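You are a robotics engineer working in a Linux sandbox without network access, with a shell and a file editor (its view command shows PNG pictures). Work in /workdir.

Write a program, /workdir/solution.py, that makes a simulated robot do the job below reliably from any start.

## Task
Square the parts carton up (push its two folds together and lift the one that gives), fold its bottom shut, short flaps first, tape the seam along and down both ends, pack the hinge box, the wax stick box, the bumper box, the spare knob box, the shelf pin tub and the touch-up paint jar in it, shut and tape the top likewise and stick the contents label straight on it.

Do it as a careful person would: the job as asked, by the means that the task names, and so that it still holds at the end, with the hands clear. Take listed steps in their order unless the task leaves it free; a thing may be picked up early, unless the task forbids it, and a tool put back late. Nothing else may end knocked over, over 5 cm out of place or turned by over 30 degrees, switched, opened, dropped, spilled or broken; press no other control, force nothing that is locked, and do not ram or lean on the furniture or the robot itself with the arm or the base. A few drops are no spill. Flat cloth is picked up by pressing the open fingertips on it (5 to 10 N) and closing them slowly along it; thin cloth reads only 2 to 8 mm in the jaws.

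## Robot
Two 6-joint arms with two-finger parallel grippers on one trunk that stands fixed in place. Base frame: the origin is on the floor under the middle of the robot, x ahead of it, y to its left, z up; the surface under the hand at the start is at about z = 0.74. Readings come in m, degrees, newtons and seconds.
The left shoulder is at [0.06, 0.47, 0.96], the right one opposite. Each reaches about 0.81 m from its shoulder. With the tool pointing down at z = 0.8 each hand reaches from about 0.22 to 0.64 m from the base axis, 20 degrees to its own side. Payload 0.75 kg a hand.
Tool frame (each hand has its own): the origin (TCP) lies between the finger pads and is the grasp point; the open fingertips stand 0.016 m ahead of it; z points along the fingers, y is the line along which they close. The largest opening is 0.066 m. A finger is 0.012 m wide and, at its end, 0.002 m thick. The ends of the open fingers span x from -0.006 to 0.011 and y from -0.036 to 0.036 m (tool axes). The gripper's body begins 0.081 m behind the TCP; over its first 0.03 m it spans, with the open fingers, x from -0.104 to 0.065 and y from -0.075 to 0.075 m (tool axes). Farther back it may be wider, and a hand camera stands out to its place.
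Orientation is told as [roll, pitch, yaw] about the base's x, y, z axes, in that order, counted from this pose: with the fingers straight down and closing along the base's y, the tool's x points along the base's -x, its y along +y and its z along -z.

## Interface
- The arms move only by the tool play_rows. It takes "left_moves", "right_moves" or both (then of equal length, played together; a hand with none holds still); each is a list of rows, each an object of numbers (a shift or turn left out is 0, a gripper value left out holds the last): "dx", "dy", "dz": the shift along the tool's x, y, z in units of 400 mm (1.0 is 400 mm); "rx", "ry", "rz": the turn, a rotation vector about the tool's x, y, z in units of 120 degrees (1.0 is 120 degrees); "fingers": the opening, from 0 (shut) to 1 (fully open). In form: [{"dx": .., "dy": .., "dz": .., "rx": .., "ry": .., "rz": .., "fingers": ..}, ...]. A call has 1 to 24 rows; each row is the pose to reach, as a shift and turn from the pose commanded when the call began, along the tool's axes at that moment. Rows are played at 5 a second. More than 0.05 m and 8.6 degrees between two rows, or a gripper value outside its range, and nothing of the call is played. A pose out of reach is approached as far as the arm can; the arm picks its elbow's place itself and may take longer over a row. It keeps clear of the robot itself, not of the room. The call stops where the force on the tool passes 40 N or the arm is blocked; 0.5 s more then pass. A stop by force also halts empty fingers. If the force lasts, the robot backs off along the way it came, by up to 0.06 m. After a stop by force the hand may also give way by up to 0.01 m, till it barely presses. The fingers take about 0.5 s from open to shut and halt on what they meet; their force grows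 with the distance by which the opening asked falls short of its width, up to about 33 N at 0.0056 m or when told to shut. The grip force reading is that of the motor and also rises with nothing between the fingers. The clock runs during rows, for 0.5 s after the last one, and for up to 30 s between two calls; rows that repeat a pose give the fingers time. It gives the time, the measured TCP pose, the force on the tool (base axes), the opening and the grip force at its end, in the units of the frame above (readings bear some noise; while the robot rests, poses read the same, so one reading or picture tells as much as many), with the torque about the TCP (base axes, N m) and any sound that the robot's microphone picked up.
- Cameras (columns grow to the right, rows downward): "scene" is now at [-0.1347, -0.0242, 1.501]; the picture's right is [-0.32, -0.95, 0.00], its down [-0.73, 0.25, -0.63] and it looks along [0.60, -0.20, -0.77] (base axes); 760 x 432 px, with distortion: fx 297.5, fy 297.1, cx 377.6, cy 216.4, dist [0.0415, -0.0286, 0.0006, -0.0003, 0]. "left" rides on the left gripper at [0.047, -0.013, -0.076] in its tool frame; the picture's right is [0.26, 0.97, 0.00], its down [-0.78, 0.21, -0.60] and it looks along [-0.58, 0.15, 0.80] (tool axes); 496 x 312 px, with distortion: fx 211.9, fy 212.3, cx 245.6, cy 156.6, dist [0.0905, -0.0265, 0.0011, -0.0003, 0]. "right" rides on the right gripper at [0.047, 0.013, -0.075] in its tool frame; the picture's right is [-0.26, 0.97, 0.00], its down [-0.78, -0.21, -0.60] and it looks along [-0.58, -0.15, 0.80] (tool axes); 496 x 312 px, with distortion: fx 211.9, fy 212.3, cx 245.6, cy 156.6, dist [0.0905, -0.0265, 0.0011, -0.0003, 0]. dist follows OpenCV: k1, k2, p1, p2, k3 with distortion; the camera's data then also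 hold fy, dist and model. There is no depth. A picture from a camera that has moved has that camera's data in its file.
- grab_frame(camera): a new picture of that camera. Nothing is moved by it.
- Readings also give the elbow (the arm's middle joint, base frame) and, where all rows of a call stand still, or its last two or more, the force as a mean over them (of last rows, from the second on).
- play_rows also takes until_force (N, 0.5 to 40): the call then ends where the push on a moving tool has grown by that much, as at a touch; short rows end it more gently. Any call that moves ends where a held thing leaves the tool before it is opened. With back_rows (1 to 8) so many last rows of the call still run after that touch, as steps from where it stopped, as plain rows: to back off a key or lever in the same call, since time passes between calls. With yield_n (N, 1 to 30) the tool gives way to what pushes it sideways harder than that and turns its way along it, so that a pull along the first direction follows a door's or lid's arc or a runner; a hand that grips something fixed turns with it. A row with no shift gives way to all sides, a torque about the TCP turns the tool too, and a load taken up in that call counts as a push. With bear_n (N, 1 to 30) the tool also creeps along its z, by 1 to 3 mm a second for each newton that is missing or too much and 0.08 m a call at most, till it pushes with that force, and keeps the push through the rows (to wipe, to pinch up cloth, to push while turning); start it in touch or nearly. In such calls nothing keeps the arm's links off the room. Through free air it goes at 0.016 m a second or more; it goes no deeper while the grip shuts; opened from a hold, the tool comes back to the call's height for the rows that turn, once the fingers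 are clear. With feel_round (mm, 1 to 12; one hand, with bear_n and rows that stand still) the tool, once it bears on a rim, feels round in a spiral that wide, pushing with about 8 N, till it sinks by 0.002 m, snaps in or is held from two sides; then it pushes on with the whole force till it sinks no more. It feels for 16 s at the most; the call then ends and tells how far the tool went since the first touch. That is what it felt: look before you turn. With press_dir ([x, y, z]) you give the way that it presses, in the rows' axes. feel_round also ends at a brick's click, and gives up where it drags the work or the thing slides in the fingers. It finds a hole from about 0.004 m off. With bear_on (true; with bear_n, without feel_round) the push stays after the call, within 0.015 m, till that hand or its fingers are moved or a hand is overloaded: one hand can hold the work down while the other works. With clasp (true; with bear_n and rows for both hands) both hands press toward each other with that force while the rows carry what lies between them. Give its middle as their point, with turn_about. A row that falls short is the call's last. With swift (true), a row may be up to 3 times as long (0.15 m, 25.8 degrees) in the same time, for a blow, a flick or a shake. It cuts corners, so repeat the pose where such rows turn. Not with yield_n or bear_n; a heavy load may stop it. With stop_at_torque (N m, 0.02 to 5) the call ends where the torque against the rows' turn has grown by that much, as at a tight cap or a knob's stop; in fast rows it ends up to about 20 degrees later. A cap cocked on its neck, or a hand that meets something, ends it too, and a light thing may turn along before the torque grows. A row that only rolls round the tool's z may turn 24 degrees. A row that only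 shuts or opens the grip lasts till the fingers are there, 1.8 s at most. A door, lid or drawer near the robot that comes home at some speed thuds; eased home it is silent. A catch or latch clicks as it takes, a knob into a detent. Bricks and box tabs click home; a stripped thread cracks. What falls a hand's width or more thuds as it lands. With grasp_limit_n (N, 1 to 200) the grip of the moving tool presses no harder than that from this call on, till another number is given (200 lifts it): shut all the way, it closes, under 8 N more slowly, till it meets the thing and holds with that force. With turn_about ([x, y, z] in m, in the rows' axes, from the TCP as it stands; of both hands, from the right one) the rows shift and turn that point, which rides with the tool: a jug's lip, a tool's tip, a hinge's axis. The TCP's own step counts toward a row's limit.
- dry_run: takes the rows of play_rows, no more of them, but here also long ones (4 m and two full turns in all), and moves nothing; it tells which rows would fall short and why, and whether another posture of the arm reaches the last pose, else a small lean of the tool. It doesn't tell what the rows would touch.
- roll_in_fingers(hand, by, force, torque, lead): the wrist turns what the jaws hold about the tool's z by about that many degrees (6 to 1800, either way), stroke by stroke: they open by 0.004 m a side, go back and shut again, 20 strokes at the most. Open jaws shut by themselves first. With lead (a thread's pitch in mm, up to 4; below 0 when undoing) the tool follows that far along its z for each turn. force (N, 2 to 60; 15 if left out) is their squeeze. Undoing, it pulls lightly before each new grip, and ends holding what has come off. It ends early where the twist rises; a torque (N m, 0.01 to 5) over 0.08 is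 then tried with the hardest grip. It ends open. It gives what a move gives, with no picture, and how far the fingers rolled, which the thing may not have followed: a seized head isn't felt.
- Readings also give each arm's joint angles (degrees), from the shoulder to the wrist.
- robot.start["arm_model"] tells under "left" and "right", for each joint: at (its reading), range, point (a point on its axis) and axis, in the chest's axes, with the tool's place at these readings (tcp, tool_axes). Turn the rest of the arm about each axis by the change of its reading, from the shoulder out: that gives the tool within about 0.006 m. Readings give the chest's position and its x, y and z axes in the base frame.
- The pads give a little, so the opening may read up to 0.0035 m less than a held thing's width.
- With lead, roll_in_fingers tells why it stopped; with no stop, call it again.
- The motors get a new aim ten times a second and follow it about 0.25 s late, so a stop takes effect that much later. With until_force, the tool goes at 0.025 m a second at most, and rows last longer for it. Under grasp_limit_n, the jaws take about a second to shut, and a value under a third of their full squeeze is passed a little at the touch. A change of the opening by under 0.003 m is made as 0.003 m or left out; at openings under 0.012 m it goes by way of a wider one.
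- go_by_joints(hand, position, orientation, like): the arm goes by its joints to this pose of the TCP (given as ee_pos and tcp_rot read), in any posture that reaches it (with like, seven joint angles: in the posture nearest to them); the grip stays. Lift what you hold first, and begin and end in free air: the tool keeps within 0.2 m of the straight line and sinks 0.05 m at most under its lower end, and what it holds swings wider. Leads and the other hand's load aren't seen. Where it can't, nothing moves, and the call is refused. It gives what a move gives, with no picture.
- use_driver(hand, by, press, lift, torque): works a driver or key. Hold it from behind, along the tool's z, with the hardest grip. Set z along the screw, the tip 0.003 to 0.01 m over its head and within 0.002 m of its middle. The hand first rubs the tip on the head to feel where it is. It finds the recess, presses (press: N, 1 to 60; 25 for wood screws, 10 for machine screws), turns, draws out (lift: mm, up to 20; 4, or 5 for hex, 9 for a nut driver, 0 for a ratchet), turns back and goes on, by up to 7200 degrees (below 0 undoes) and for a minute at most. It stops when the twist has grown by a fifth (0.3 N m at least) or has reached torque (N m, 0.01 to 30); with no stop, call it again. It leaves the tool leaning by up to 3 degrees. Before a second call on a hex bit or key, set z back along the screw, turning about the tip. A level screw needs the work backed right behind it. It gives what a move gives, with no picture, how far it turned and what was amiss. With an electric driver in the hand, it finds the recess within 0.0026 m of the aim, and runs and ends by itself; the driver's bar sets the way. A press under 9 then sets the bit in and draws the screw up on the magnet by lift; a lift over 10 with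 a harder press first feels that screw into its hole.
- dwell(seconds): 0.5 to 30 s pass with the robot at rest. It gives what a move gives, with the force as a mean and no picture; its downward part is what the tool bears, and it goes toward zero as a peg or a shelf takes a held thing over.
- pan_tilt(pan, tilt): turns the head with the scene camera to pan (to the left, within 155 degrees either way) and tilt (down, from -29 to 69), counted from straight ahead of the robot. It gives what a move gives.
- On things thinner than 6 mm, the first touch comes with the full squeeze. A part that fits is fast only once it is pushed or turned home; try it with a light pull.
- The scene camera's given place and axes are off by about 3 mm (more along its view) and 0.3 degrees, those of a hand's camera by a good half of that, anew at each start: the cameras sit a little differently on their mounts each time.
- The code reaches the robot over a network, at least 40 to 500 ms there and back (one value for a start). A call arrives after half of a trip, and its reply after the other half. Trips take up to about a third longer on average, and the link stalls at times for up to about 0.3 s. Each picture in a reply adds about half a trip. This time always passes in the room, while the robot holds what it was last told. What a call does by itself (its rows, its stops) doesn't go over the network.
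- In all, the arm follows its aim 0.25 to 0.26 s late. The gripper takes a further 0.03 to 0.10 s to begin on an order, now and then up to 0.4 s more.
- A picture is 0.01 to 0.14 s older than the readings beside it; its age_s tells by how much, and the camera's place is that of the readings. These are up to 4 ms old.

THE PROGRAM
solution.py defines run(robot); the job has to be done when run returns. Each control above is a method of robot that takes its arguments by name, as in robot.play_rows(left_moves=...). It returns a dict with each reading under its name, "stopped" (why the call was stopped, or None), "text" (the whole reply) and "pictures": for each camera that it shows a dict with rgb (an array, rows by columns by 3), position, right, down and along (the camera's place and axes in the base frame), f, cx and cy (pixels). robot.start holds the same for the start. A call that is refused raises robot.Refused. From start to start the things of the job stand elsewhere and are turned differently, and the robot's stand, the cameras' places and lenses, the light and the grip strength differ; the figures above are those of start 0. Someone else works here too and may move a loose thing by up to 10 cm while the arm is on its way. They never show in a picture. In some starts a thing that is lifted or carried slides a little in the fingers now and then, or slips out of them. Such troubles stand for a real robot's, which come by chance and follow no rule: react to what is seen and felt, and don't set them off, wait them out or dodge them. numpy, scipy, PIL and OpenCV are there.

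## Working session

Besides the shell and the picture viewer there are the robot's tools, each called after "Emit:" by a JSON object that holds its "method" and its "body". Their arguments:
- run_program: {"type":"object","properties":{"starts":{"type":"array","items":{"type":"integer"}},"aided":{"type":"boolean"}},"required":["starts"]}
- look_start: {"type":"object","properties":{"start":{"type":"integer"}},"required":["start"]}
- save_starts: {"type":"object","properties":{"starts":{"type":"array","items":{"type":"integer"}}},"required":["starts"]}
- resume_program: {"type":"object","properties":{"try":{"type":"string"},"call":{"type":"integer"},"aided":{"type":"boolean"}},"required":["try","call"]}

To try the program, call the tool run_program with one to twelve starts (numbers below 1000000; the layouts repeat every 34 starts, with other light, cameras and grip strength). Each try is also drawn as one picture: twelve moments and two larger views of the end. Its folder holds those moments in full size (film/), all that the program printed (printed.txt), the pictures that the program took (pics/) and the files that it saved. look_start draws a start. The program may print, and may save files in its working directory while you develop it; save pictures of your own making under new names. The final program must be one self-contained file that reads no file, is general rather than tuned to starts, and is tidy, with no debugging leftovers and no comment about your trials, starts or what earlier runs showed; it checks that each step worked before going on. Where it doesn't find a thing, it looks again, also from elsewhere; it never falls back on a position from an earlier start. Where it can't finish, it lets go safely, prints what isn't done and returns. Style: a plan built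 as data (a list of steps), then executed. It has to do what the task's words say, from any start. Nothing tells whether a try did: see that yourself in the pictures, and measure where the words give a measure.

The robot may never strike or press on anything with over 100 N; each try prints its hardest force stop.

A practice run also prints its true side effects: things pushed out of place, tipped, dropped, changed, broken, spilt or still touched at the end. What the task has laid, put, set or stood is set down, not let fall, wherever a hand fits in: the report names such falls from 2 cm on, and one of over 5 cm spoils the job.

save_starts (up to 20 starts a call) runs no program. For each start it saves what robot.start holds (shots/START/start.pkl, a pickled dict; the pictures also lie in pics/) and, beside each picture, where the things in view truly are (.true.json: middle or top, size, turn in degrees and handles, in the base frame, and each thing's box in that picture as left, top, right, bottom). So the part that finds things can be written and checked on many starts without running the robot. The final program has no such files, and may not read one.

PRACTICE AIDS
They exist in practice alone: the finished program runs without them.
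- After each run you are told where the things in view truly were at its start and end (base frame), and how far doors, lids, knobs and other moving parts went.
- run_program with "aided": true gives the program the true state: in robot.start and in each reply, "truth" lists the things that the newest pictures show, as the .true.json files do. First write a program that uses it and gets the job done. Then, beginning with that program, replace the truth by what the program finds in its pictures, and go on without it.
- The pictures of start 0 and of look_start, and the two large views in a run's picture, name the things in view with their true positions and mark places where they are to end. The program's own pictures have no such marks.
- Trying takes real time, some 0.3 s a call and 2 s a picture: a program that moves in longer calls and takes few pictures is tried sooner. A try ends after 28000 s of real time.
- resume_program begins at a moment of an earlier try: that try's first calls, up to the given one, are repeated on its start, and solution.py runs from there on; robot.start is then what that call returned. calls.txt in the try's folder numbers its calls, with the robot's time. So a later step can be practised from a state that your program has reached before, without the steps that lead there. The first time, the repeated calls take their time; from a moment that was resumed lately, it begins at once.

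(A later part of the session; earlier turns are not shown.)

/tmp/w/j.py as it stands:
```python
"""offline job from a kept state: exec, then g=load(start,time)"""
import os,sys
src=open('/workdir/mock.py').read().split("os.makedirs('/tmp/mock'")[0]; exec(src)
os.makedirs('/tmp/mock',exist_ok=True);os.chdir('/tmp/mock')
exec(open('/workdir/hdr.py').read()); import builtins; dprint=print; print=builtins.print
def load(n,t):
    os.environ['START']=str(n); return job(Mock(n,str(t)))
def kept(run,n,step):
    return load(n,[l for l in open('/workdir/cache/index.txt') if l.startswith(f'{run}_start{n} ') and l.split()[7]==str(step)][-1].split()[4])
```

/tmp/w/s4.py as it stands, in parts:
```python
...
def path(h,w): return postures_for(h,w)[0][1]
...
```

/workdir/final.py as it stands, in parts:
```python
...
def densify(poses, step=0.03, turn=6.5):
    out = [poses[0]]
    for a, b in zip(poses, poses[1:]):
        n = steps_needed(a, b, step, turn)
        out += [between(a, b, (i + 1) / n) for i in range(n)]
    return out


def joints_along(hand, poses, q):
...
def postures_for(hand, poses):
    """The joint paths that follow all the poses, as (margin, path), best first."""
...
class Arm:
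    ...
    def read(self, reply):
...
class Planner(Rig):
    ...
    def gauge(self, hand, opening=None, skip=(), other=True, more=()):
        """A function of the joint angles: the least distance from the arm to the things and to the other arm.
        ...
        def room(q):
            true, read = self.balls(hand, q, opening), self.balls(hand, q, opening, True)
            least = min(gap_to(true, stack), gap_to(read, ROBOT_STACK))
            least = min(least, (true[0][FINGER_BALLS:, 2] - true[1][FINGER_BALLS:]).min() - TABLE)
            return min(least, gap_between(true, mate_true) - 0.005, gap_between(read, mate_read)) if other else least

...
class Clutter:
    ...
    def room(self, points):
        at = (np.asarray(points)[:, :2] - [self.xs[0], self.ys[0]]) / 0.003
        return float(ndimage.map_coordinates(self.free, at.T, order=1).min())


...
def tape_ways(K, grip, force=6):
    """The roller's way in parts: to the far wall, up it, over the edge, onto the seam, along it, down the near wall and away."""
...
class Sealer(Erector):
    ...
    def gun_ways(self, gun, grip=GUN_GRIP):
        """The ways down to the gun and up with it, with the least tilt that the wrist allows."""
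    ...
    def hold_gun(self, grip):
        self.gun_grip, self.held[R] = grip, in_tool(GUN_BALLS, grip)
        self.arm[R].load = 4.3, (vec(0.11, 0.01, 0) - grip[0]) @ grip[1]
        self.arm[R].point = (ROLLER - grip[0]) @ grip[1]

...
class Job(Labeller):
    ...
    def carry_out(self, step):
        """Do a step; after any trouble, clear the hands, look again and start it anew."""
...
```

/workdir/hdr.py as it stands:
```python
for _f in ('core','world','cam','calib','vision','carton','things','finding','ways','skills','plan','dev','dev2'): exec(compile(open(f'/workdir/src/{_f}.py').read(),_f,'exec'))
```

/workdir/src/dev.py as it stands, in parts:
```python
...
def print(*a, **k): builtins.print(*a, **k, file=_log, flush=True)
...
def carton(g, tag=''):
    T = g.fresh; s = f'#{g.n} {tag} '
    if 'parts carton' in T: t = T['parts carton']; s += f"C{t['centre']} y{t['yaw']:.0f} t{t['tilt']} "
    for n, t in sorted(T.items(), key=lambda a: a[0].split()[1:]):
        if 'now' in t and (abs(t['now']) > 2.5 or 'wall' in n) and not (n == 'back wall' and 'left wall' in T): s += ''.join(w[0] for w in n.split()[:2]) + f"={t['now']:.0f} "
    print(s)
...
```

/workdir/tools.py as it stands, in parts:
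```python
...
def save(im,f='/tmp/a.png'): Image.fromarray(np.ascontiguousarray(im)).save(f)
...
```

```bash
cd /workdir && cat src/cam.py src/calib.py src/vision.py src/carton.py
```

```text
# ---------------------------------------------------------------- cameras

class View:
    """A picture with its camera model."""

    def __init__(self, picture):
        self.rgb = np.ascontiguousarray(picture["rgb"])
        self.height, self.width = self.rgb.shape[:2]
        self.p = np.array(picture["position"], float)
        u, _, vt = np.linalg.svd(np.column_stack([picture["right"], picture["down"], picture["along"]]))
        self.R = u @ vt
        self.f = vec(picture["f"], picture.get("fy", picture["f"]))
        self.centre = vec(picture["cx"], picture["cy"])
        self.dist = np.array(picture.get("dist", np.zeros(5)), float)

    def carry(self, old, new):
        """Move the camera with its hand from one tool pose to another."""
        R = new[1] @ old[1].T
        self.p, self.R = new[0] + R @ (self.p - old[0]), R @ self.R

    def adjusted(self, fix):
        """The camera pose after a small shift (mm) and turn (degrees) on its mount."""
        return self.p + self.R @ fix[:3] / 1000, self.R @ turned(fix[3:])

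    def _distort(self, x, y):
        k1, k2, p1, p2, k3 = self.dist
        r = np.minimum(x * x + y * y, 2.6)
        g = 1 + r * (k1 + r * (k2 + r * k3))
        return np.stack([x * g + 2 * p1 * x * y + p2 * (r + 2 * x * x),
                         y * g + p1 * (r + 2 * y * y) + 2 * p2 * x * y], -1)

    def project(self, points):
        c = (np.asarray(points, float) - self.p) @ self.R
        depth = np.maximum(c[..., 2], 1e-3)
        x, y = np.clip(c[..., 0] / depth, -4, 4), np.clip(c[..., 1] / depth, -4, 4)
        return np.where(c[..., 2:] > 0.01, self._distort(x, y) * self.f + self.centre, -1000.0)

    def local_rays(self, pixels):
        wanted = (np.asarray(pixels, float) - self.centre) / self.f
        n = wanted.copy()
        for _ in range(10):
            n = n + wanted - self._distort(n[..., 0], n[..., 1])
        return np.concatenate([n, np.ones_like(n[..., :1])], -1)

    def shows(self, pixels, margin=2):
        return np.all((pixels > margin) & (pixels < vec(self.width, self.height) - 1 - margin), -1)

    def sample(self, image, pixels):
        shape = pixels.shape[:-1]
        grid = np.clip(pixels, -10, 3000).astype(np.float32).reshape(shape[0], -1, 2)
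        return cv2.remap(image, grid[..., 0], grid[..., 1], cv2.INTER_LINEAR).reshape(shape + image.shape[2:])

    def top_view(self, image, xs, ys, z=TABLE):
        """The image laid on a level plane; rows follow xs, columns ys."""
        x, y = np.meshgrid(xs, ys, indexing="ij")
        return self.sample(image, self.project(np.stack([x, y, np.full_like(x, z)], -1)))


# ---------------------------------------------------------------- calibration on the taped rectangle

MARK = vec(0.328, 0.438)


def blueness(view):
    rgb = view.rgb.astype(np.float32) + 6
    return cv2.GaussianBlur(np.log(rgb[..., 2] / rgb[..., 0]), (0, 0), 0.6)


def find_mark(view):
    """Middle of the blue rectangle on the bench, from a picture that shows most of it."""
    xs, ys = np.arange(0.0, 0.95, 0.003), np.arange(-0.9, 0.25, 0.003)
    top = view.top_view(blueness(view), xs, ys)
    half = np.round(MARK / 0.006).astype(int)
    template = np.zeros(2 * half + 1, np.float32)
    template[[0, -1], :] = template[:, [0, -1]] = 1
    ridges = [np.clip(np.minimum(top - np.roll(top, 6, axis), top - np.roll(top, -6, axis)), 0, 0.8) for axis in (0, 1)]
    score = cv2.filter2D(np.maximum(*ridges), -1, template / template.sum())
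    i, j = np.unravel_index(score.argmax(), score.shape)
    if score[i, j] < 0.15:
        raise Trouble("the marked work place is not in view")
    return vec(xs[i], ys[j])


def tape_sightings(view, mark, reach):
    """Rays to the middle line of the rectangle's tape, each with the outward normal of its side.

    The near side lies by the bench's edge, where a wide search would find the lines on the floor."""
    across = np.arange(-reach - 0.014, reach + 0.014, 0.0005)
    blue, bright = blueness(view), view.rgb.astype(np.float32).sum(2)
    rays, normals = [], []
    for normal, along in [(X, Y), (Y, X), (-Y, X)] + [(-X, Y)] * (reach < 0.02):
        middle = np.r_[mark, TABLE] + normal * np.r_[MARK / 2, 0]
        points = middle + np.linspace(-0.46, 0.46, 26)[:, None] * along * np.r_[MARK, 0]
        pixels = view.project(points[:, None] + across[:, None] * normal)
        for point, b, light, seen in zip(points, view.sample(blue, pixels), view.sample(bright, pixels), view.shows(pixels)):
            if seen.sum() < 44:
                continue
            peak = np.argmax(np.where(seen & (light > 150), b, -9))
            base = np.percentile(b[seen], 25)
            level = (b[peak] + base) / 2
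            low = high = peak
            while low > 0 and b[low] > level:
                low -= 1
            while high < len(b) - 1 and b[high] > level:
                high += 1
            if b[peak] - base < 0.7 or low < 6 or high > len(b) - 7 or not seen[[low - 6, high + 6]].all():
                continue
            if max(b[low - 6], b[high + 6]) > base + 0.4:
                continue
            start = across[low] + 0.0005 * (level - b[low]) / (b[low + 1] - b[low])
            end = across[high] - 0.0005 * (level - b[high]) / (b[high - 1] - b[high])
            if 0.008 < end - start < 0.018:
                rays.append(view.local_rays(view.project(point + normal * (start + end) / 2)))
                normals.append(normal[:2])
    return np.reshape(rays, (-1, 3)), np.reshape(normals, (-1, 2))


def tape_misfit(view, mark, rays, normals):
    """Distances in pixels between the sightings and the rectangle."""
    d = rays @ view.R.T
    t = (TABLE - view.p[2]) / d[:, 2]
    off = ((view.p[:2] + d[:, :2] * t[:, None] - mark) * normals).sum(1) - np.abs(normals) @ MARK / 2
    return off / t * view.f[0] / np.hypot(1, (d[:, :2] * normals).sum(1) / d[:, 2])


def fit_calibration(shots, mark):
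    """The errors of the joints, mounts and cameras, and the rectangle's middle, that explain the shots (camera, view, joints).

    Each camera has 17 numbers: its shift (mm) and turn, its arm's joint offsets and the shift (mm) and tilt of the arm's mount."""
    cameras = HANDS + ("scene",)
    arm_spread = [1.0, 1.0, 3.5, 0.15, 0.15, 0.15, 1.0, 0.4, 0.5, 3.0, 2.0, 3.0, 5.0, 3.0, 2.0, 0.3, 0.3]
    spread = np.r_[arm_spread, arm_spread, 1.5, 1.5, 5.0, 0.3, 0.3, 0.3, 30, 30]
    given = [(view.p, view.R) for _, view, _ in shots]

    def errors(x):
        part = {camera: x[17 * k:][:17] for k, camera in enumerate(cameras)}
        return {"camera": {camera: part[camera][:6] for camera in cameras},
                "offset": {hand: np.radians(part[hand][6:12]) for hand in HANDS},
                "mount": {hand: (NOMINAL[hand][0] + part[hand][12:15] / 1000, turned(np.r_[part[hand][15:], 0])) for hand in HANDS},
                "mark": mark + x[-2:] / 1000}

    def placed_views(fit):
        for (camera, view, q), pose in zip(shots, given):
            view.p, view.R = pose
            if camera in HANDS:
                view.carry(fk(camera, q, NOMINAL), fk(camera, q + fit["offset"][camera], fit["mount"]))
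            view.p, view.R = view.adjusted(fit["camera"][camera])
            yield view

    def misfit(x, seen):
        fit = errors(x)
        return np.concatenate([tape_misfit(view, fit["mark"], *sightings) for view, sightings in zip(placed_views(fit), seen)]
                              + [0.4 * x / spread])

    def loss(z):
        """Sightings may be wrong; the errors keep to their spread."""
        k = 1 / (1 + z)
        return np.where(np.arange(len(z)) < len(z) - len(spread), [np.log1p(z), k, -k * k], [z, 0 * z + 1, 0 * z])

    x = np.zeros(len(spread))
    for reach, scale in ((0.06, 6.0), (0.03, 2.0), (0.012, 0.6), (0.008, 0.4)):
        seen = [tape_sightings(view, errors(x)["mark"], reach) for view in placed_views(errors(x))]
        x = least_squares(misfit, x, args=(seen,), loss=loss, f_scale=scale, x_scale=spread, max_nfev=25).x
    good = np.split(np.abs(misfit(x, seen)[:-len(x)]) < 0.6, np.cumsum([len(rays) for rays, _ in seen])[:-1])
    for (_, view, _), pose in zip(shots, given):
        view.p, view.R = pose
    return errors(x), {camera: sum(g.sum() > 12 for g, shot in zip(good, shots) if shot[0] == camera) for camera in cameras}


REST = {"left": (vec(0.30, 0.46, 1.05), DOWN), "right": (vec(0.26, -0.66, 1.10), DOWN)}
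CALIBRATION_POSES = {
    "left": [((0.51, 0.0, 0.95), (-40, 50, 80)), ((0.28, -0.09, 0.95), (-50, 60, 90)), ((0.32, 0.09, 0.95), (-180, 70, -90)),
             ((0.29, -0.12, 0.95), (-10, 20, 110)), ((0.36, -0.05, 0.98), (-130, 20, -110)),
             ((0.33, -0.03, 0.97), (-80, 40, -110)), ((0.28, -0.11, 0.96), (-100, 70, -110))],
    "right": [((0.27, -0.59, 0.96), (130, 70, 40)), ((0.49, -0.56, 0.96), (90, 40, 30)), ((0.28, -0.26, 0.96), (170, 80, 110)),
              ((0.29, -0.57, 1.03), (60, 40, 110)), ((0.29, -0.44, 1.0), (-50, 40, -100)),
              ((0.51, -0.16, 0.96), (-20, 90, 60)), ((0.46, -0.28, 0.97), (110, 40, -120))]}


# ---------------------------------------------------------------- fitting shapes to pictures

# A tint is the least of some sums of a pixel's redness, blueness and lightness, counted from those of the bench, and one.
TINTS = {"blue": [(0, 2.0, 0, -0.4)], "green": [(-1.7, 0, 0, 0), (-1.7, -1.7, 0, 0)], "yellow": [(0, -1.8, 0, 0), (-2.7, -1.8, 0, 0)],
         "orange": [(3.3, 0, 0, -0.1)], "red": [(1.1, 1.1, 0, -0.15), (2.0, 0, 0, -0.3)], "grey": [(0, 4.5, 0, 0), (0, -4.5, 0, 3.0)],
         "dark": [(0, 4.5, -0.9, -0.3), (0, -4.5, 0, 3.0)], "bright": [(0, 4.5, 0, 0), (0, 0, 1.5, 0)],
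         "white": [(0, 4.5, 0, 0), (0, -4.5, 0, 3.0), (0, 0, 1.0, 0.7)], "wood": [(4, 0, 0, 1.3), (-4, 0, 0, 1.4), (0, 4, 0, 1.6), (0, -6, 0, 1.4)]}


class Sight(View):
    """A view that knows its colours and where the arms stand in its way."""

    def __init__(self, view, balls):
        self.__dict__.update(view.__dict__)
        self.balls, self.maps = balls, {}
        logs = np.log(cv2.GaussianBlur(self.rgb.astype(np.float32), (0, 0), 0.6) + 8)
        red, blue, light = logs[..., 0] - logs[..., 1], logs[..., 2] - logs[..., 1], logs.mean(2)
        wood = (np.abs(red - 0.24) < 0.16) & (np.abs(blue + 0.42) < 0.18) & (light > 4.4)
        usual = (0.215, -0.39, 4.95)
        self.red, self.blue, self.light = (m - (np.median(m[wood]) if wood.mean() > 0.05 else u) for m, u in zip((red, blue, light), usual))

    def balance(self, points):
        """Count the colours from those at these points, such as a carton's shaded floor."""
        pixels, self.maps = self.project(points), {}
        self.red, self.blue, self.light = (m - np.median(self.sample(m, pixels)) for m in (self.red, self.blue, self.light))

    def tint(self, name):
        """How much each pixel has of a colour, from 0 to 1."""
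        if name not in self.maps:
            sums = [a * self.red + b * self.blue + c * self.light + d for a, b, c, d in TINTS[name]]
            self.maps[name] = np.clip(np.min(sums, 0), 0, 1).astype(np.float32)
        return self.maps[name]

    def sees(self, points, blocks=()):
        """Which points lie in the picture, with neither an arm nor one of the blocks before them."""
        rays = points - self.p
        far = np.linalg.norm(rays, axis=1)
        rays = rays / far[:, None]
        centres, radii = self.balls[0] - self.p, self.balls[1] + 0.003
        along = rays @ centres.T
        hidden = ((centres ** 2).sum(1) - along ** 2 < radii ** 2) & (along > 0) & (along < far[:, None])
        seen = self.shows(self.project(points), 3) & ~hidden[:, np.linalg.norm(centres, axis=1) > radii + 0.004].any(1)
        for centre, R, half in blocks:
            ends = (np.stack([-half, half])[:, None] - (self.p - centre) @ R) / (rays @ R + 1e-12)
            enter, leave = ends.min(0).max(1), ends.max(0).min(1)
            seen &= ~((enter < leave) & (enter > 0) & (enter < far - 0.012))
        return seen


def corners(b):
    return b[0] + (np.array([(x, y, z) for x in (-1, 1) for y in (-1, 1) for z in (-1, 1)]) * b[2]) @ b[1].T


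def ring(centre, radius, axes=np.eye(3)):
    return centre + radius * np.array([heading(a) for a in range(0, 360, 20)]) @ axes.T


def outline(view, points, first=0):
    """The edges round a convex part, as pairs of indices counted from first."""
    hull = first + cv2.convexHull(view.project(points).astype(np.float32), returnPoints=False)[:, 0]
    return list(zip(hull, np.roll(hull, -1)))


def edge_points(view, points, edges, blocks=(), spacing=4.0):
    """Visible places along the edges: their weights on the points, their pixels and the edges' normals there."""
    pixels, rows, directions = view.project(points), [], []
    for a, b in edges:
        n = int(np.clip(np.linalg.norm(pixels[a] - pixels[b]) / spacing, 1, 24))
        weights = np.zeros((n, len(points)))
        weights[:, b] = (np.arange(n) + 0.5) / n
        weights[:, a] = 1 - weights[:, b]
        rows.append(weights)
        directions += [points[b] - points[a]] * n
    weights = np.vstack(rows)
    seen = view.sees(weights @ points, blocks)
    places = weights[seen] @ points
    at = view.project(places)
    along = view.project(places + 0.01 * np.array(directions)[seen]) - at
    return weights[seen], at, along[:, ::-1] * [1, -1] / (np.linalg.norm(along, axis=1)[:, None] + 1e-9)


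def edge_strength(view, tint, at, normals, offsets):
    """How much like an edge the picture is at offsets (half a pixel apart) along the normals.

    For a tint that is its fall toward the outside, for "line" a dark line, for "any" a step or line in the brightness."""
    wide = np.r_[offsets[0] - np.arange(4, 0, -1) / 2, offsets, offsets[-1] + np.arange(1, 5) / 2]
    across = at[:, None] + wide[:, None] * normals[:, None]
    image, along = view.tint(tint) if tint in TINTS else view.light, normals[:, None, ::-1] * [1, -1]
    profile = np.mean([view.sample(image, across + k * along) for k in ((-1, 0, 1) if tint in TINTS else (-2, -1, 0, 1, 2))], 0)
    step = profile[:, 2:-6] - profile[:, 6:-2]
    if tint in TINTS:
        return np.maximum(step, 0)
    line = (profile[:, :-8] + profile[:, 8:]) / 2 - profile[:, 4:-4]
    return 4 * np.tanh((np.hypot(step, line) if tint == "any" else 1.5 * np.maximum(line, 0)) / 0.6)


def fit_shape(shape, edges, x, spread, views, reaches, blocks=lambda x: ()):
    """Parameters near x for which the points shape(x) fit the pictures, and the share of their edges that is found there.

    edges(view, points) gives pairs of a tint and its edges; reaches are the ever shorter distances searched, in metres."""
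    x, first = np.array(x, float), np.array(x, float)

    def misfit(x, found):
        points = shape(x)
        return np.concatenate([((view.project(weights @ points) - at) * normals).sum(1) for view, weights, at, normals in found] + [np.zeros(0)])

    for reach in reaches:
        points, found, looked = shape(x), [], 0
        for view in views:
            span = np.ceil(2 * max(1.5, reach * view.f[0] / np.linalg.norm(points.mean(0) - view.p))) / 2
            offsets = np.arange(-span, span + 0.1, 0.5)
            for tint, pairs in edges(view, points):
                weights, at, normals = edge_points(view, points, pairs, blocks(x))
                looked += len(at)
                if len(at):
                    strength = edge_strength(view, tint, at, normals, offsets)
                    best = (strength * np.exp(-0.7 * (offsets / span) ** 2)).argmax(1)
                    near = strength ** 4 * (np.abs(offsets - offsets[best, None]) < 1.6)
                    good = strength[np.arange(len(at)), best] > 0.17
                    shift = (near @ offsets) / (near.sum(1) + 1e-12)
                    found.append((view, weights[good], (at + shift[:, None] * normals)[good], normals[good]))
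        for _ in range(4):
            off = misfit(x, found)
            slopes = np.column_stack([(misfit(x + 0.02 * step, found) - off) / 0.02 for step in np.diag(spread)])
            weighted = slopes.T / (1 + (off / max(0.7, span / 4)) ** 2)
            x -= spread * np.linalg.solve(weighted @ slopes + np.eye(len(x)), weighted @ off + (x - first) / spread)
    return x, float((np.abs(misfit(x, found)) < 1.3).sum() / max(looked, 12))


def best_fit(fits):
    return max(fits, key=lambda fit: fit[1])


def in_and_around(view, points):
    """Pixels within the outline of the points, and in a band round it."""
    hull = cv2.convexHull(view.project(points).astype(np.float32))[:, 0]
    middle, rim = hull.mean(0), np.vstack([hull + k * (np.roll(hull, 1, 0) - hull) for k in (0, 0.33, 0.67)])
    return [middle + np.array(k)[:, None, None] * (rim - middle) for k in ((0.3, 0.55, 0.7, 0.82), (1.3, 1.5))]


def contrast(top, step, plus, minus, yaw):
    """For each place in a top view: how much higher that is at the points plus than at the points minus, turned by yaw."""
    points = np.vstack([plus, minus])
    weights = np.r_[np.full(len(plus), 1 / len(plus)), np.full(len(minus), -1 / len(minus))]
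    half = int(np.linalg.norm(points[:, :2], axis=1).max() / step) + 2
    template = np.zeros((2 * half + 1,) * 2, np.float32)
    np.add.at(template, tuple(np.round((points @ rot(Z, yaw).T)[:, :2] / step).astype(int).T + half), weights)
    return cv2.filter2D(top, -1, template, borderType=cv2.BORDER_CONSTANT)


def match(top, xs, ys, plus, minus, yaws):
    """Place and yaw at which a top view has the most contrast, and that contrast."""
    scores = np.array([contrast(top, xs[1] - xs[0], plus, minus, yaw) for yaw in yaws])
    k, i, j = np.unravel_index(scores.argmax(), scores.shape)
    return vec(xs[i], ys[j], yaws[k]), float(scores.max())


def grid(low, high, step):
    return np.arange(low[0], high[0], step), np.arange(low[1], high[1], step)


def border(size, count=16):
    """Points round a level rectangle."""
    ends = corners(block(np.zeros(3), (*size, 0)))[[0, 2, 6, 4]]
    return np.vstack([np.linspace(a, b, count, endpoint=False) for a, b in zip(ends, np.roll(ends, 1, 0))])


def peaks(image, count, apart):
    """Indices of the highest places of an image."""
    rows, columns = np.nonzero((image == ndimage.maximum_filter(image, apart)) & (image > 0.08))
    return sorted(zip(rows, columns), key=lambda at: -image[at])[:count]


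# ---------------------------------------------------------------- the carton

LENGTH, WIDTH, HEIGHT, BOARD = 0.24, 0.17, 0.101, 0.004
LONG_FLAP, SHORT_FLAP = 0.085, 0.082


def tip(p, R):
    """The tool pose that puts the fingertips at p."""
    return p - 0.016 * R[:, 2], R


# The dark lines on the flat carton: the slots between its flaps, its creases and the edges that face the robot.
FLAT_LINES = np.array([(x, y, TABLE + z) for x, y, z in (
    (-0.035, 0.052, 0.011), (-0.035, 0.128, 0.011), (-0.035, -0.052, 0.011), (-0.035, -0.128, 0.011),
    (-0.2, 0.047, 0.008), (-0.04, 0.047, 0.012), (-0.2, -0.047, 0.008), (-0.04, -0.047, 0.012),
    (-0.03, 0.051, 0.013), (0.2, 0.051, 0.013), (-0.03, -0.051, 0.013), (0.2, -0.051, 0.013),
    (-0.2, -0.134, 0.005), (0.2, -0.136, 0.007), (-0.206, -0.13, 0.004), (-0.206, 0.13, 0.004))])


class Flat:
    """The carton lying flat: its middle, the direction from its left fold to its right one, and how far those have opened."""

    def __init__(self, middle, yaw, angle=2.0):
        self.middle, self.yaw, self.along, self.angle = vec(*middle[:2], TABLE), yaw, heading(yaw), angle

    def at(self, along, across=0.0, up=0.0):
        return self.middle + rot(Z, self.yaw) @ vec(along, across, up)

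    def surface(self):
        return np.array([self.at(x, y, 0.007) for x, y, _ in border((LENGTH + WIDTH, 0.272))])

    def blocks(self):
        return [block(self.at(0, 0, 0.007), (LENGTH + WIDTH, 0.272, 0.014), rot(Z, self.yaw))]


LYING, ON_FLAPS, UPRIGHT = "lying on its side", "standing on its open flaps", "standing on its bottom"


class Carton:
    """The opened carton: the place of its middle, its long direction, how it stands, and its upper flaps' angles.

    Lying, its upper end is the one toward the robot. Shear is by how much its corners are off the square."""

    def __init__(self, place, yaw, stance, flaps=(0, 0), shear=0.0):
        self.yaw, self.stance, self.flaps, self.shear = yaw, stance, tuple(flaps), shear
        level = {LYING: 0.002 + (WIDTH + 0.002) / 2 * np.cos(np.radians(shear)), ON_FLAPS: 0.137, UPRIGHT: 0.052}[stance]
        self.centre, self.along = vec(*place[:2], TABLE + level), heading(yaw)
        self.up = heading(yaw - 90) if stance == LYING else Z
        self.across = np.cross(self.up, self.along)
        self.slant = rot(self.up, -shear) @ self.across

    def at(self, along, across, up=0.0):
        """A point given from the middle of the upper rim."""
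        return self.centre + along * self.along + across * self.slant + (HEIGHT / 2 + up) * self.up

    def with_flaps(self, short, long):
        return Carton(self.centre, self.yaw, self.stance, (short, long), self.shear)

    def hinge(self, kind, side):
        """Middle of an upper flap's crease, and the way in which that flap folds."""
        if kind == "short":
            return self.at(side * (LENGTH / 2 + 0.001), 0, -BOARD), side * np.cross(self.up, self.slant)
        return self.at(0, side * (WIDTH / 2 + 0.001)), -side * self.across

    def sides(self):
        """For each wall: its crease, its axes, its width and depth, and its flap's axes and length."""
        for kind, span, reach, angle in zip(("short", "long"), (WIDTH, LENGTH), (SHORT_FLAP, LONG_FLAP), self.flaps):
            for side in (1, -1):
                hinge, inward = self.hinge(kind, side)
                axes = np.column_stack([inward, np.cross(self.up, inward), self.up])
                depth = (hinge - self.centre) @ self.up + (0.052 if self.stance == UPRIGHT else HEIGHT / 2 + reach)
                yield hinge, axes, span, depth, rot(axes[:, 1], angle) @ axes, reach

    def blocks(self):
        return [b for hinge, axes, span, depth, flap, reach in self.sides()
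                for b in (block(hinge - depth / 2 * self.up, (BOARD, span, depth), axes),
                          block(hinge + reach / 2 * flap[:, 2], (BOARD, span - 0.005, reach), flap))]

    def points(self):
        """For each wall, both ends of its foot, of its crease and of its flap's free edge."""
        out = []
        for hinge, axes, span, depth, flap, reach in self.sides():
            outside, half = hinge - 0.003 * axes[:, 0], (span / 2 + 0.003) * axes[:, 1]
            edge = hinge + reach * flap[:, 2] - 0.001 * flap[:, 0]
            out += [middle + end * half for middle in (outside - depth * self.up, outside, edge) for end in (1, -1)]
        return np.array(out)

    def edges(self):
        """Those that can be seen as edges, as pairs of indices into points()."""
        pairs = []
        for wall in range(4):
            angle, covered = self.flaps[wall // 2], wall < 2 and self.flaps[1] > 70
            own = [(0, 1), (0, 2)] + [(2, 3)] * bool(angle > 25 or self.stance == LYING)
            own += [] if covered or wall > 1 and angle > 80 else [(2, 4), (3, 5), (4, 5)]
            pairs += [(6 * wall + a, 6 * wall + b) for a, b in own]
        return pairs

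    def surface(self):
        """Points spread over all its edges."""
        points = self.points()
        return np.vstack([np.linspace(points[6 * wall + a], points[6 * wall + b], 9)
                          for wall in range(4) for a, b in ((0, 1), (0, 2), (2, 3), (2, 4), (4, 5))])


def on_flap(hinge, inward, angle, radius, off=0.0):
    """The point at radius from a flap's crease, off its outer face, when it is folded by angle."""
    c, s = np.cos(np.radians(angle)), np.sin(np.radians(angle))
    return hinge + radius * (c * Z + s * inward) + off * (s * Z - c * inward)
```

```bash
cd /workdir && sed -n 145,200p runs/099_start121/log.txt | cut -c1-200 | grep -v "see hinge\|see wax\|see bump\|see spare\|see shelf\|see touch"; grep -l "slipped out of the right" runs/0[89]*/log.txt
```

```text
#317 gun r p[ 0.477 -0.556  0.773] e[-2.  1.  1.] dq[ 0.  -0.4  0.6  0.1 -0.2 -0.1] F[ 0. -0. -1.] o0.046
  gun 0.0232 32.9
#319  r p[ 0.477 -0.548  0.785] e[-3.  1. -3.] dq[-0.1  0.1  0.5  0.4 -0.3 -0.1] F[ 9. -2. -4.] o0.0217
   true   [0.0522 0.     0.0041] [-0.  -2.1 -0. ]
   >> 321 ['stopped in row 5 (right hand): the held thing left the tool; the commanded pose is now the measured one']
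Trouble: something slipped out of the right hand
  fallen [(0, 0, -7, 1.0), (0, 0, -7, 1.0), (0, 0, -7, 0.97), (-90, -21, 11, 0.77), (180, 0, 13, 0.65), (-90, -21, 4, 0.6), (-90, -21, 8, 0.58)] [ 0.4221 -0.5461  0.769 ]
#329 see tape gun  [1.]
#332 see carton at [ 0.38  -0.122] -65.8 sh 2 fl [87. 50.] [0.97]
#333 see carton at [ 0.38  -0.122] -65.8 sh 2 fl [87. 50.] [0.98]
#334 see carton at [ 0.38  -0.123] -65.8 sh 2 fl [88. 50.] [0.98]
  fallen [(0, 0, -7, 1.0), (0, 0, -7, 1.0), (0, 0, -7, 1.0), (-90, -21, 11, 0.75), (180, 0, 13, 0.61), (-90, -21, 7, 0.6), (90, 7, 5, 0.59)] [ 0.4218 -0.5458  0.769 ]
#337 see tape gun  [1.]
#338 see tape gun  [0.73 1.  ]
  tilt 10
   !! call 339 gap 150 margin 3
#341 see tape gun [2. 1.] -1 [0.76 1.  ]
  tilt 10
   !! call 342 gap 150 margin 3
   !! call 343 gap 150 margin 3
#344 see tape gun [-2.  1.] 0 [0.8]
  tilt 10
   !! call 345 gap 147 margin 3
   !! call 346 gap 147 margin 4
   !! call 347 gap 143 margin 4
#347 gun r p[ 0.474 -0.553  0.772] e[ 1. -0. -0.] dq[ 0.   0.1 -0.1 -0.2 -0.   0.2] F[-0. -0. -1.] o0.046
  gun 0.0232 32.6
#349  r p[ 0.474 -0.546  0.781] e[-0. -0. -4.] dq[-0.1  0.6 -0.1  0.2 -0.3  0. ] F[ 1. -0. -5.] o0.0217
   true   [0.0545 0.     0.0031] [-0.  -1.1 -0. ]
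#351  r p[ 0.485 -0.465  0.826] e[ 0. -2.  0.] dq[-0.2 -0.2  0.3 -0.2 -0.2 -0.9] F[-9. -3. -1.] o0.0217
   true   [0.0545 0.     0.0038] [ 0.  -1.7 -0. ]
#352  r p[ 0.484 -0.465  0.88 ] e[-0. -1. -5.] dq[-0.   0.9 -0.1 -0.4  0.1  0.1] F[-4. -1. -7.] o0.0217
   true   [0.0543 0.     0.0039] [ 0.  -1.9  0. ]
#361 see carton at [ 0.38  -0.123] -66.0 sh 2 fl [89. 50.] err [1. 0. 1.] -0.3 sh 1.5 true 87 47 48 [0.96]
#363 see carton at [ 0.381 -0.123] -65.8 sh 1 fl [90. 49.] err [1. 0. 1.] -0.0 sh 1.2 true 87 87 47 48 [0.97]
#366 press l p[ 0.345 -0.049  0.945] e[-2.  1.  2.] dq[-0.2 -0.6  0.7  0.  -0.3  0.1] F[ 2. -5. 15.] o0.0654
#366  C[0.3, -0.158, 0.877] y-66 t90 lb=90 fb=90 bb=90 rb=90 lw=90 
#367 see carton at [ 0.38  -0.123] -65.2 sh 3 fl [90. 90.] err [ 1. -0.  0.] 0.8 sh 2.4 true 90 90 90 90 [0.96]
  gun grip [0.0519 0.     0.0082] [ 0.  -3.9  0. ] 0.54
   true   [0.052 0.    0.004] [-0.  -4.7 -0. ]
372 r(166,-9,-29) lean -67 e[ -2.  -2. -12.] F[-1. -2. -7.] o0.0217
373 r(155,-9,-60) lean -67 e[ -3.  -3. -11.] F[ 1.  1. -7.] o0.0217
374 r(137,-9,-67) lean -67 e[-2. -2. -9.] F[-0. -2. -5.] o0.0217
378 r(134,-5,-62) lean -65 e[ 0. -1.  0.] F[ 8.  2. -9.] o0.0217
   >> 379 ['heard: rip']
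379 r(133,-4,-16) lean -64 e[-1. -0. -1.] F[ 5. -0. -6.] o0.0217
380 r(145,-1,20) lean -39 e[-1.  1.  3.] F[ 2.  2. -4.] o0.0217
381 r(110,-4,24) lean 1 e[-1.  0.  0.] F[-3.  0. -8.] o0.0217
   >> 382 ['heard: rip']
382 r(107,-3,12) lean -0 e[-1. -0.  0.] F[-0.  5.  1.] o0.0217
runs/082_start5/log.txt
runs/087_start1/log.txt
runs/088_start37/log.txt
runs/088_start41/log.txt
runs/088_start43/log.txt
runs/089_start34/log.txt
runs/093_start139/log.txt
runs/099_start121/log.txt
```

```bash
cd /workdir && cat > /tmp/w/t92.py <<'E'
exec(open('/tmp/w/j.py').read())
from PIL import Image, ImageDraw
ims=[]
for n in map(int,sys.argv[2:]):
    g=kept(sys.argv[1],n,10); path=[]
    f=Rig.follow; bj=Rig.by_joints
    def rec(q):
        if g.held[R] is not None:
            p,T=fk(R,q); G=T@g.gun_grip[1].T; o=p-G@g.gun_grip[0]; path.append((o+G@vec(.11,.01,0),o+G@ROLLER,o))
    def fol(self,paths,*a,**k):
        for q in paths.get(R,[]): rec(q)
        return f(self,paths,*a,**k)
    def byj(self,h,q):
        if h==R: rec(q)
        return bj(self,h,q)
    Rig.follow=fol; Rig.by_joints=byj
    g.carry_out(PLAN[11]); Rig.follow=f; Rig.by_joints=bj
    P=np.array([p[0] for p in path]); print(n,len(P),'zmax',P[:,2].max().round(3),'x-front',(P[:,0].min()-g.mark[0]+.2).round(3),'y-right',(P[:,1].min()-g.mark[1]+.45).round(3))
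    im=Image.new('RGB',(330,420),'white'); d=ImageDraw.Draw(im); px=lambda p:((.1-p[1])*330,(.85-p[0])*330)
    d.rectangle([px((.85,.1)),px((g.mark[0]-.2,g.mark[1]-.45))],fill=(230,210,170))
    d.polygon([px(g.carton.at(a,b)) for a,b in((.12,.085),(.12,-.085),(-.12,-.085),(-.12,.085))],outline='brown')
    for c,r,o in path: d.line([px(o),px(r)],fill=(200,200,200))
    d.line([px(p) for p in P],fill='red'); d.line([(i*330/len(P),420-(p[2]-.74)*400) for i,p in enumerate(P)],fill='blue'); d.text((3,3),str(n),fill='black'); ims.append(np.array(im))
Image.fromarray(np.vstack([np.hstack(ims[:3]),np.hstack(ims[3:6])])).save('/tmp/a.png')
E
python3 /tmp/w/t92.py 098 141 142 143 145 147 149
```

```text
#321 see carton at [ 0.354 -0.124] -63.8 sh 3 fl [84. 49.] [1]
#322 see carton at [ 0.354 -0.124] -63.8 sh 3 fl [84. 49.] [1]
#329 see tape gun  [1 1]
  tilt 8
   !! call 332 gap 138 margin 3
   !! call 332 gap 138 margin 3
#334 see tape gun  [1 1]
  tilt 8
   !! call 335 gap 138 margin 3
   !! call 335 gap 138 margin 3
   !! call 336 gap 138 margin 3
   !! call 336 gap 138 margin 3
   !! call 337 gap 138 margin 3
   !! call 337 gap 138 margin 3
#338 see tape gun  [1]
  tilt 8
   !! call 339 gap 134 margin 3
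   !! call 339 gap 134 margin 3
   !! call 340 gap 134 margin 4
   !! call 340 gap 134 margin 4
   !! call 341 gap 134 margin 4
   !! call 341 gap 134 margin 4
   !! call 342 gap 134 margin 4
   !! call 342 gap 134 margin 4
   !! call 343 gap 130 margin 4
   !! call 343 gap 130 margin 4
   !! call 344 gap 130 margin 4
   !! call 344 gap 130 margin 4
  gun 0.022 15.5
   !! call 346 gap 131 margin 4
   !! call 346 gap 131 margin 4
#354 see carton at [ 0.354 -0.124] -63.8 sh 3 fl [84. 49.] [1]
#357 see carton at [ 0.354 -0.124] -63.8 sh 3 fl [84. 49.] [1]
#363 see carton at [ 0.354 -0.124] -63.8 sh 3 fl [90 90] [1]
  gun grip [0.056 0.    0.003] [0. 0. 0.] 1
368 no truth
369 no truth
370 no truth
374 no truth
375 no truth
376 no truth
377 no truth
381 no truth
382 no truth
  gun grip [0.056 0.    0.003] [ 0. -2.  0.] 1
390 no truth
391 no truth
392 no truth
393 no truth
397 no truth
398 no truth
399 no truth
400 no truth
401 no truth
402 no truth
403 no truth
  tilt 8
  gun grip [0.056 0.    0.003] [ 0.  -2.7 -0. ] 1
  tilt 10
#426 see carton at [ 0.354 -0.124] -63.8 sh 3 fl [90 90] [1]
  tape [1, 1, 1, 1, 1, 1, 1]
  tape [1, 1, 1, 1, 1, 1, 1]
141 241 zmax 1.225 x-front -0.036 y-right 0.138
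#376 see carton at [ 0.371 -0.122] -61.9 sh 2 fl [84. 50.] [1]
#377 see carton at [ 0.371 -0.122] -61.9 sh 2 fl [84. 50.] [1]
#384 see tape gun  [1 1]
  tilt 12
#389 see tape gun  [1 1]
  tilt 12
#393 see tape gun  [1]
  tilt 12
  gun 0.022 25.6
#409 see carton at [ 0.371 -0.122] -61.9 sh 2 fl [84. 50.] [1]
#412 see carton at [ 0.371 -0.122] -61.9 sh 2 fl [84. 50.] [1]
#418 see carton at [ 0.371 -0.122] -61.9 sh 2 fl [90 90] [1]
  gun grip [0.056 0.    0.003] [0. 0. 0.] 1
423 no truth
424 no truth
425 no truth
429 no truth
430 no truth
431 no truth
432 no truth
436 no truth
437 no truth
  gun grip [0.056 0.    0.003] [ 0. -2.  0.] 1
448 no truth
449 no truth
450 no truth
451 no truth
455 no truth
456 no truth
457 no truth
458 no truth
459 no truth
460 no truth
461 no truth
  tilt 12
  gun grip [0.056 0.    0.003] [ 0.  -2.7 -0. ] 1
  tilt 12
#482 see carton at [ 0.371 -0.122] -61.9 sh 2 fl [90 90] [1]
  tape [1, 1, 1, 1, 1, 1, 1]
  tape [1, 1, 1, 1, 1, 1, 1]
142 240 zmax 1.188 x-front -0.027 y-right 0.114
#336 see carton at [ 0.379 -0.124] -61.2 sh 2 fl [84. 51.] [1]
#337 see carton at [ 0.379 -0.124] -61.2 sh 2 fl [84. 51.] [1]
#344 see tape gun  [1 1]
  tilt 8
#350 see tape gun  [1 1]
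  tilt 8
#354 see tape gun  [1]
  tilt 8
  gun 0.022 22.1
#368 see carton at [ 0.379 -0.124] -61.2 sh 2 fl [84. 51.] [1]
#371 see carton at [ 0.379 -0.124] -61.2 sh 2 fl [84. 51.] [1]
#377 see carton at [ 0.379 -0.124] -61.2 sh 2 fl [90 90] [1]
  gun grip [0.056 0.    0.003] [0. 0. 0.] 1
382 no truth
383 no truth
384 no truth
388 no truth
389 no truth
390 no truth
391 no truth
395 no truth
396 no truth
  gun grip [0.056 0.    0.003] [ 0. -2.  0.] 1
407 no truth
408 no truth
409 no truth
410 no truth
413 no truth
414 no truth
415 no truth
416 no truth
417 no truth
418 no truth
419 no truth
  tilt 8
  gun grip [0.056 0.    0.003] [ 0.  -2.7 -0. ] 1
  tilt 8
#438 see carton at [ 0.379 -0.124] -61.2 sh 2 fl [90 90] [1]
  tape [1, 1, 1, 1, 1, 1, 1]
  tape [1, 1, 1, 1, 1, 1, 1]
143 236 zmax 1.177 x-front -0.02 y-right 0.118
#285 see carton at [ 0.376 -0.124] -65.9 sh 3 fl [84. 50.] [1]
#286 see carton at [ 0.376 -0.124] -65.9 sh 3 fl [84. 50.] [1]
#293 see tape gun  [1 1]
  tilt 8
#299 see tape gun  [1 1]
  tilt 8
#301 see tape gun  [1]
  tilt 8
  gun 0.022 18.5
#312 see carton at [ 0.376 -0.124] -65.9 sh 3 fl [84. 50.] [1]
#315 see carton at [ 0.376 -0.124] -65.9 sh 3 fl [84. 50.] [1]
#321 see carton at [ 0.376 -0.124] -65.9 sh 3 fl [90 90] [1]
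  gun grip [0.056 0.    0.003] [0. 0. 0.] 1
326 no truth
327 no truth
328 no truth
332 no truth
333 no truth
334 no truth
335 no truth
339 no truth
340 no truth
  gun grip [0.056 0.    0.003] [ 0. -2.  0.] 1
351 no truth
352 no truth
353 no truth
354 no truth
357 no truth
358 no truth
359 no truth
360 no truth
361 no truth
362 no truth
363 no truth
  tilt 8
  gun grip [0.056 0.    0.003] [ 0.  -2.7 -0. ] 1
  tilt 8
#383 see carton at [ 0.376 -0.124] -65.9 sh 3 fl [90 90] [1]
  tape [1, 1, 1, 1, 1, 1, 1]
  tape [1, 1, 1, 1, 1, 1, 1]
145 235 zmax 1.164 x-front -0.005 y-right 0.115
#316 see carton at [ 0.379 -0.124] -63.6 sh 2 fl [84. 49.] [1]
#317 see carton at [ 0.379 -0.124] -63.6 sh 2 fl [84. 49.] [1]
#324 see tape gun  [1 1]
  tilt 8
#330 see tape gun  [1 1]
  tilt 8
#334 see tape gun  [1]
  tilt 8
  gun 0.022 26.2
#351 see carton at [ 0.379 -0.124] -63.6 sh 2 fl [84. 49.] [1]
#354 see carton at [ 0.379 -0.124] -63.6 sh 2 fl [84. 49.] [1]
#360 see carton at [ 0.379 -0.124] -63.6 sh 2 fl [90 90] [1]
  gun grip [0.056 0.    0.003] [0. 0. 0.] 1
365 no truth
366 no truth
367 no truth
371 no truth
372 no truth
373 no truth
374 no truth
378 no truth
379 no truth
  gun grip [0.056 0.    0.003] [ 0. -2.  0.] 1
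390 no truth
391 no truth
392 no truth
393 no truth
397 no truth
398 no truth
399 no truth
400 no truth
401 no truth
402 no truth
403 no truth
  tilt 8
  gun grip [0.056 0.    0.003] [ 0.  -2.7 -0. ] 1
  tilt 8
#425 see carton at [ 0.379 -0.124] -63.6 sh 2 fl [90 90] [1]
  tape [1, 1, 1, 1, 1, 1, 1]
  tape [1, 1, 1, 1, 1, 1, 1]
147 255 zmax 1.227 x-front -0.011 y-right 0.061
#311 see carton at [ 0.381 -0.124] -65.9 sh 1 fl [85. 51.] [1]
#312 see carton at [ 0.381 -0.124] -65.9 sh 1 fl [85. 51.] [1]
#319 see tape gun  [1 1]
  tilt 10
#325 see tape gun  [1 1]
  tilt 10
#329 see tape gun  [1]
  tilt 10
  gun 0.022 20.0
#345 see carton at [ 0.381 -0.124] -65.9 sh 1 fl [85. 51.] [1]
#348 see carton at [ 0.381 -0.124] -65.9 sh 1 fl [85. 51.] [1]
#354 see carton at [ 0.381 -0.124] -65.9 sh 1 fl [90 90] [1]
  gun grip [0.056 0.    0.003] [0. 0. 0.] 1
359 no truth
360 no truth
361 no truth
365 no truth
366 no truth
367 no truth
368 no truth
372 no truth
373 no truth
  gun grip [0.056 0.    0.003] [ 0. -2.  0.] 1
384 no truth
385 no truth
386 no truth
387 no truth
391 no truth
392 no truth
393 no truth
394 no truth
395 no truth
396 no truth
397 no truth
  tilt 10
  gun grip [0.056 0.    0.003] [ 0.  -2.7 -0. ] 1
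  tilt 12
#418 see carton at [ 0.381 -0.124] -65.9 sh 1 fl [90 90] [1]
  tape [1, 1, 1, 1, 1, 1, 1]
  tape [1, 1, 1, 1, 1, 1, 1]
149 239 zmax 1.227 x-front -0.002 y-right 0.11
```

View /tmp/a.png

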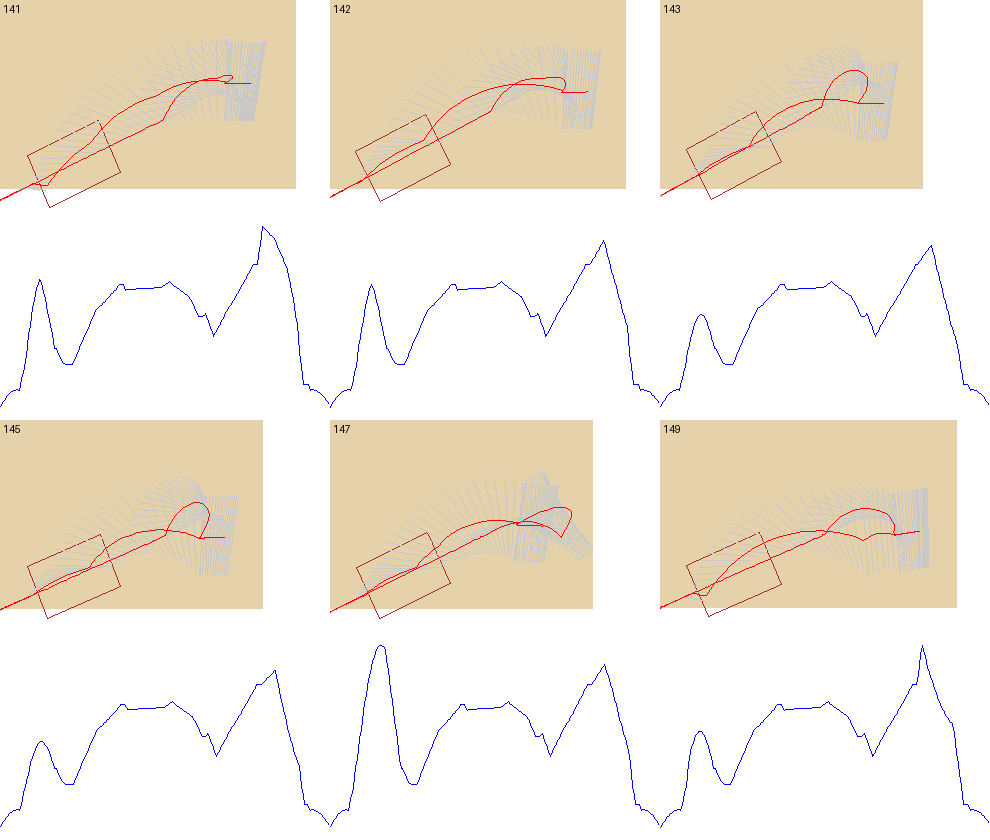

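```bash
cd /workdir && cat > /tmp/w/t93.py <<'E'
exec(open('/tmp/w/j.py').read())
out=builtins.print; print=lambda *a,**k:0
for run,n in [('098',n) for n in range(141,151)]+[('093',n) for n in (112,113,114,115,117,118,119,120,136,137,138,140)]:
  for st in (10,20):
    try: g=kept(run,n,st)
    except Exception: continue
    K=g.carton; down,up=g.gun_ways(g.gun); _,path=postures_for(R,down+up)[0]; q=path[-1]
    del g.things['gun']; g.hold_gun(GUN_GRIP); way=sum(tape_ways(K,GUN_GRIP),[]); s=''
    opts=postures_for(R,way)
    try:
        p=joints_along(R,densify([up[-1][:2],way[0][:2]]),q); room=g.gauge(R,.022)
        s=f"margin {min(map(joint_margin,p)):.0f} room {min(map(room,p)):.3f} end {room(p[-1]):.3f} start {room(p[0]):.3f} same {[(round(m),round(float(np.abs(x[0]-p[-1]).max()),1)) for m,x in opts]}"
    except OutOfReach as e: s='no '+str(np.degrees(q).round())+str([np.degrees(x[0]).round() for m,x in opts])
    out(n,st,round(g.gun.yaw),s)
E
python3 /tmp/w/t93.py 2>&1 | tail -50
```

```text
141 10 0 margin 16 room -0.011 end 0.032 start 0.046 same [(21, 0.0)]
141 20 0 margin 17 room 0.007 end 0.033 start 0.047 same [(17, 0.0)]
142 10 1 margin 21 room 0.017 end 0.032 start 0.051 same [(20, 0.0)]
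142 20 2 margin 21 room 0.027 end 0.033 start 0.051 same [(18, 0.0)]
143 10 0 margin 12 room 0.016 end 0.032 start 0.050 same [(21, 0.0)]
143 20 -4 margin 8 room 0.017 end 0.033 start 0.051 same [(21, 0.0)]
144 10 24 margin 30 room 0.032 end 0.032 start 0.064 same [(21, 0.0)]
144 20 24 margin 23 room 0.033 end 0.033 start 0.064 same [(19, 0.0)]
145 10 0 margin 13 room 0.014 end 0.032 start 0.038 same [(20, 0.0)]
145 20 0 margin 13 room 0.032 end 0.033 start 0.044 same [(19, 0.0)]
146 10 20 margin 29 room 0.032 end 0.032 start 0.064 same [(21, 0.0)]
146 20 20 margin 23 room 0.033 end 0.033 start 0.064 same [(19, 0.0)]
147 10 -3 margin 6 room -0.007 end 0.032 start 0.021 same [(21, 0.0)]
147 20 -4 margin 7 room 0.010 end 0.033 start 0.039 same [(19, 0.0)]
148 10 16 margin 28 room 0.032 end 0.032 start 0.041 same [(21, 0.0)]
148 20 17 margin 23 room 0.033 end 0.033 start 0.043 same [(19, 0.0)]
149 10 9 margin 29 room 0.032 end 0.032 start 0.045 same [(20, 0.0)]
149 20 9 margin 23 room 0.033 end 0.033 start 0.047 same [(18, 0.0)]
150 10 12 margin 31 room -0.040 end 0.032 start 0.046 same [(21, 0.0)]
150 20 13 margin 25 room -0.042 end 0.033 start 0.044 same [(18, 0.0)]
117 10 9 margin 20 room 0.022 end 0.032 start 0.039 same [(21, 0.0)]
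117 20 10 margin 20 room 0.032 end 0.033 start 0.049 same [(18, 0.0)]
118 10 16 margin 29 room 0.032 end 0.032 start 0.063 same [(21, 0.0)]
118 20 17 margin 23 room 0.033 end 0.033 start 0.064 same [(19, 0.0)]
119 10 -1 margin 20 room 0.032 end 0.032 start 0.057 same [(21, 0.0)]
119 20 -5 margin 18 room 0.033 end 0.033 start 0.055 same [(19, 0.0)]
120 10 -1 margin 29 room -0.053 end 0.026 start 0.053 same [(20, 0.0)]
120 20 0 margin 20 room -0.048 end 0.033 start 0.054 same [(18, 0.0)]
136 10 9 margin 29 room 0.032 end 0.032 start 0.048 same [(21, 0.0)]
136 20 10 margin 23 room 0.033 end 0.033 start 0.051 same [(21, 0.0)]
137 10 6 margin 27 room 0.032 end 0.032 start 0.061 same [(20, 0.0)]
137 20 6 margin 21 room 0.033 end 0.033 start 0.061 same [(21, 0.0)]
138 10 9 margin 30 room -0.005 end 0.032 start 0.058 same [(21, 0.0)]
138 20 9 margin 24 room -0.008 end 0.033 start 0.056 same [(18, 0.0)]
140 10 9 margin 29 room 0.032 end 0.032 start 0.048 same [(21, 0.0)]
140 20 10 margin 22 room 0.033 end 0.033 start 0.051 same [(23, 0.0)]
```

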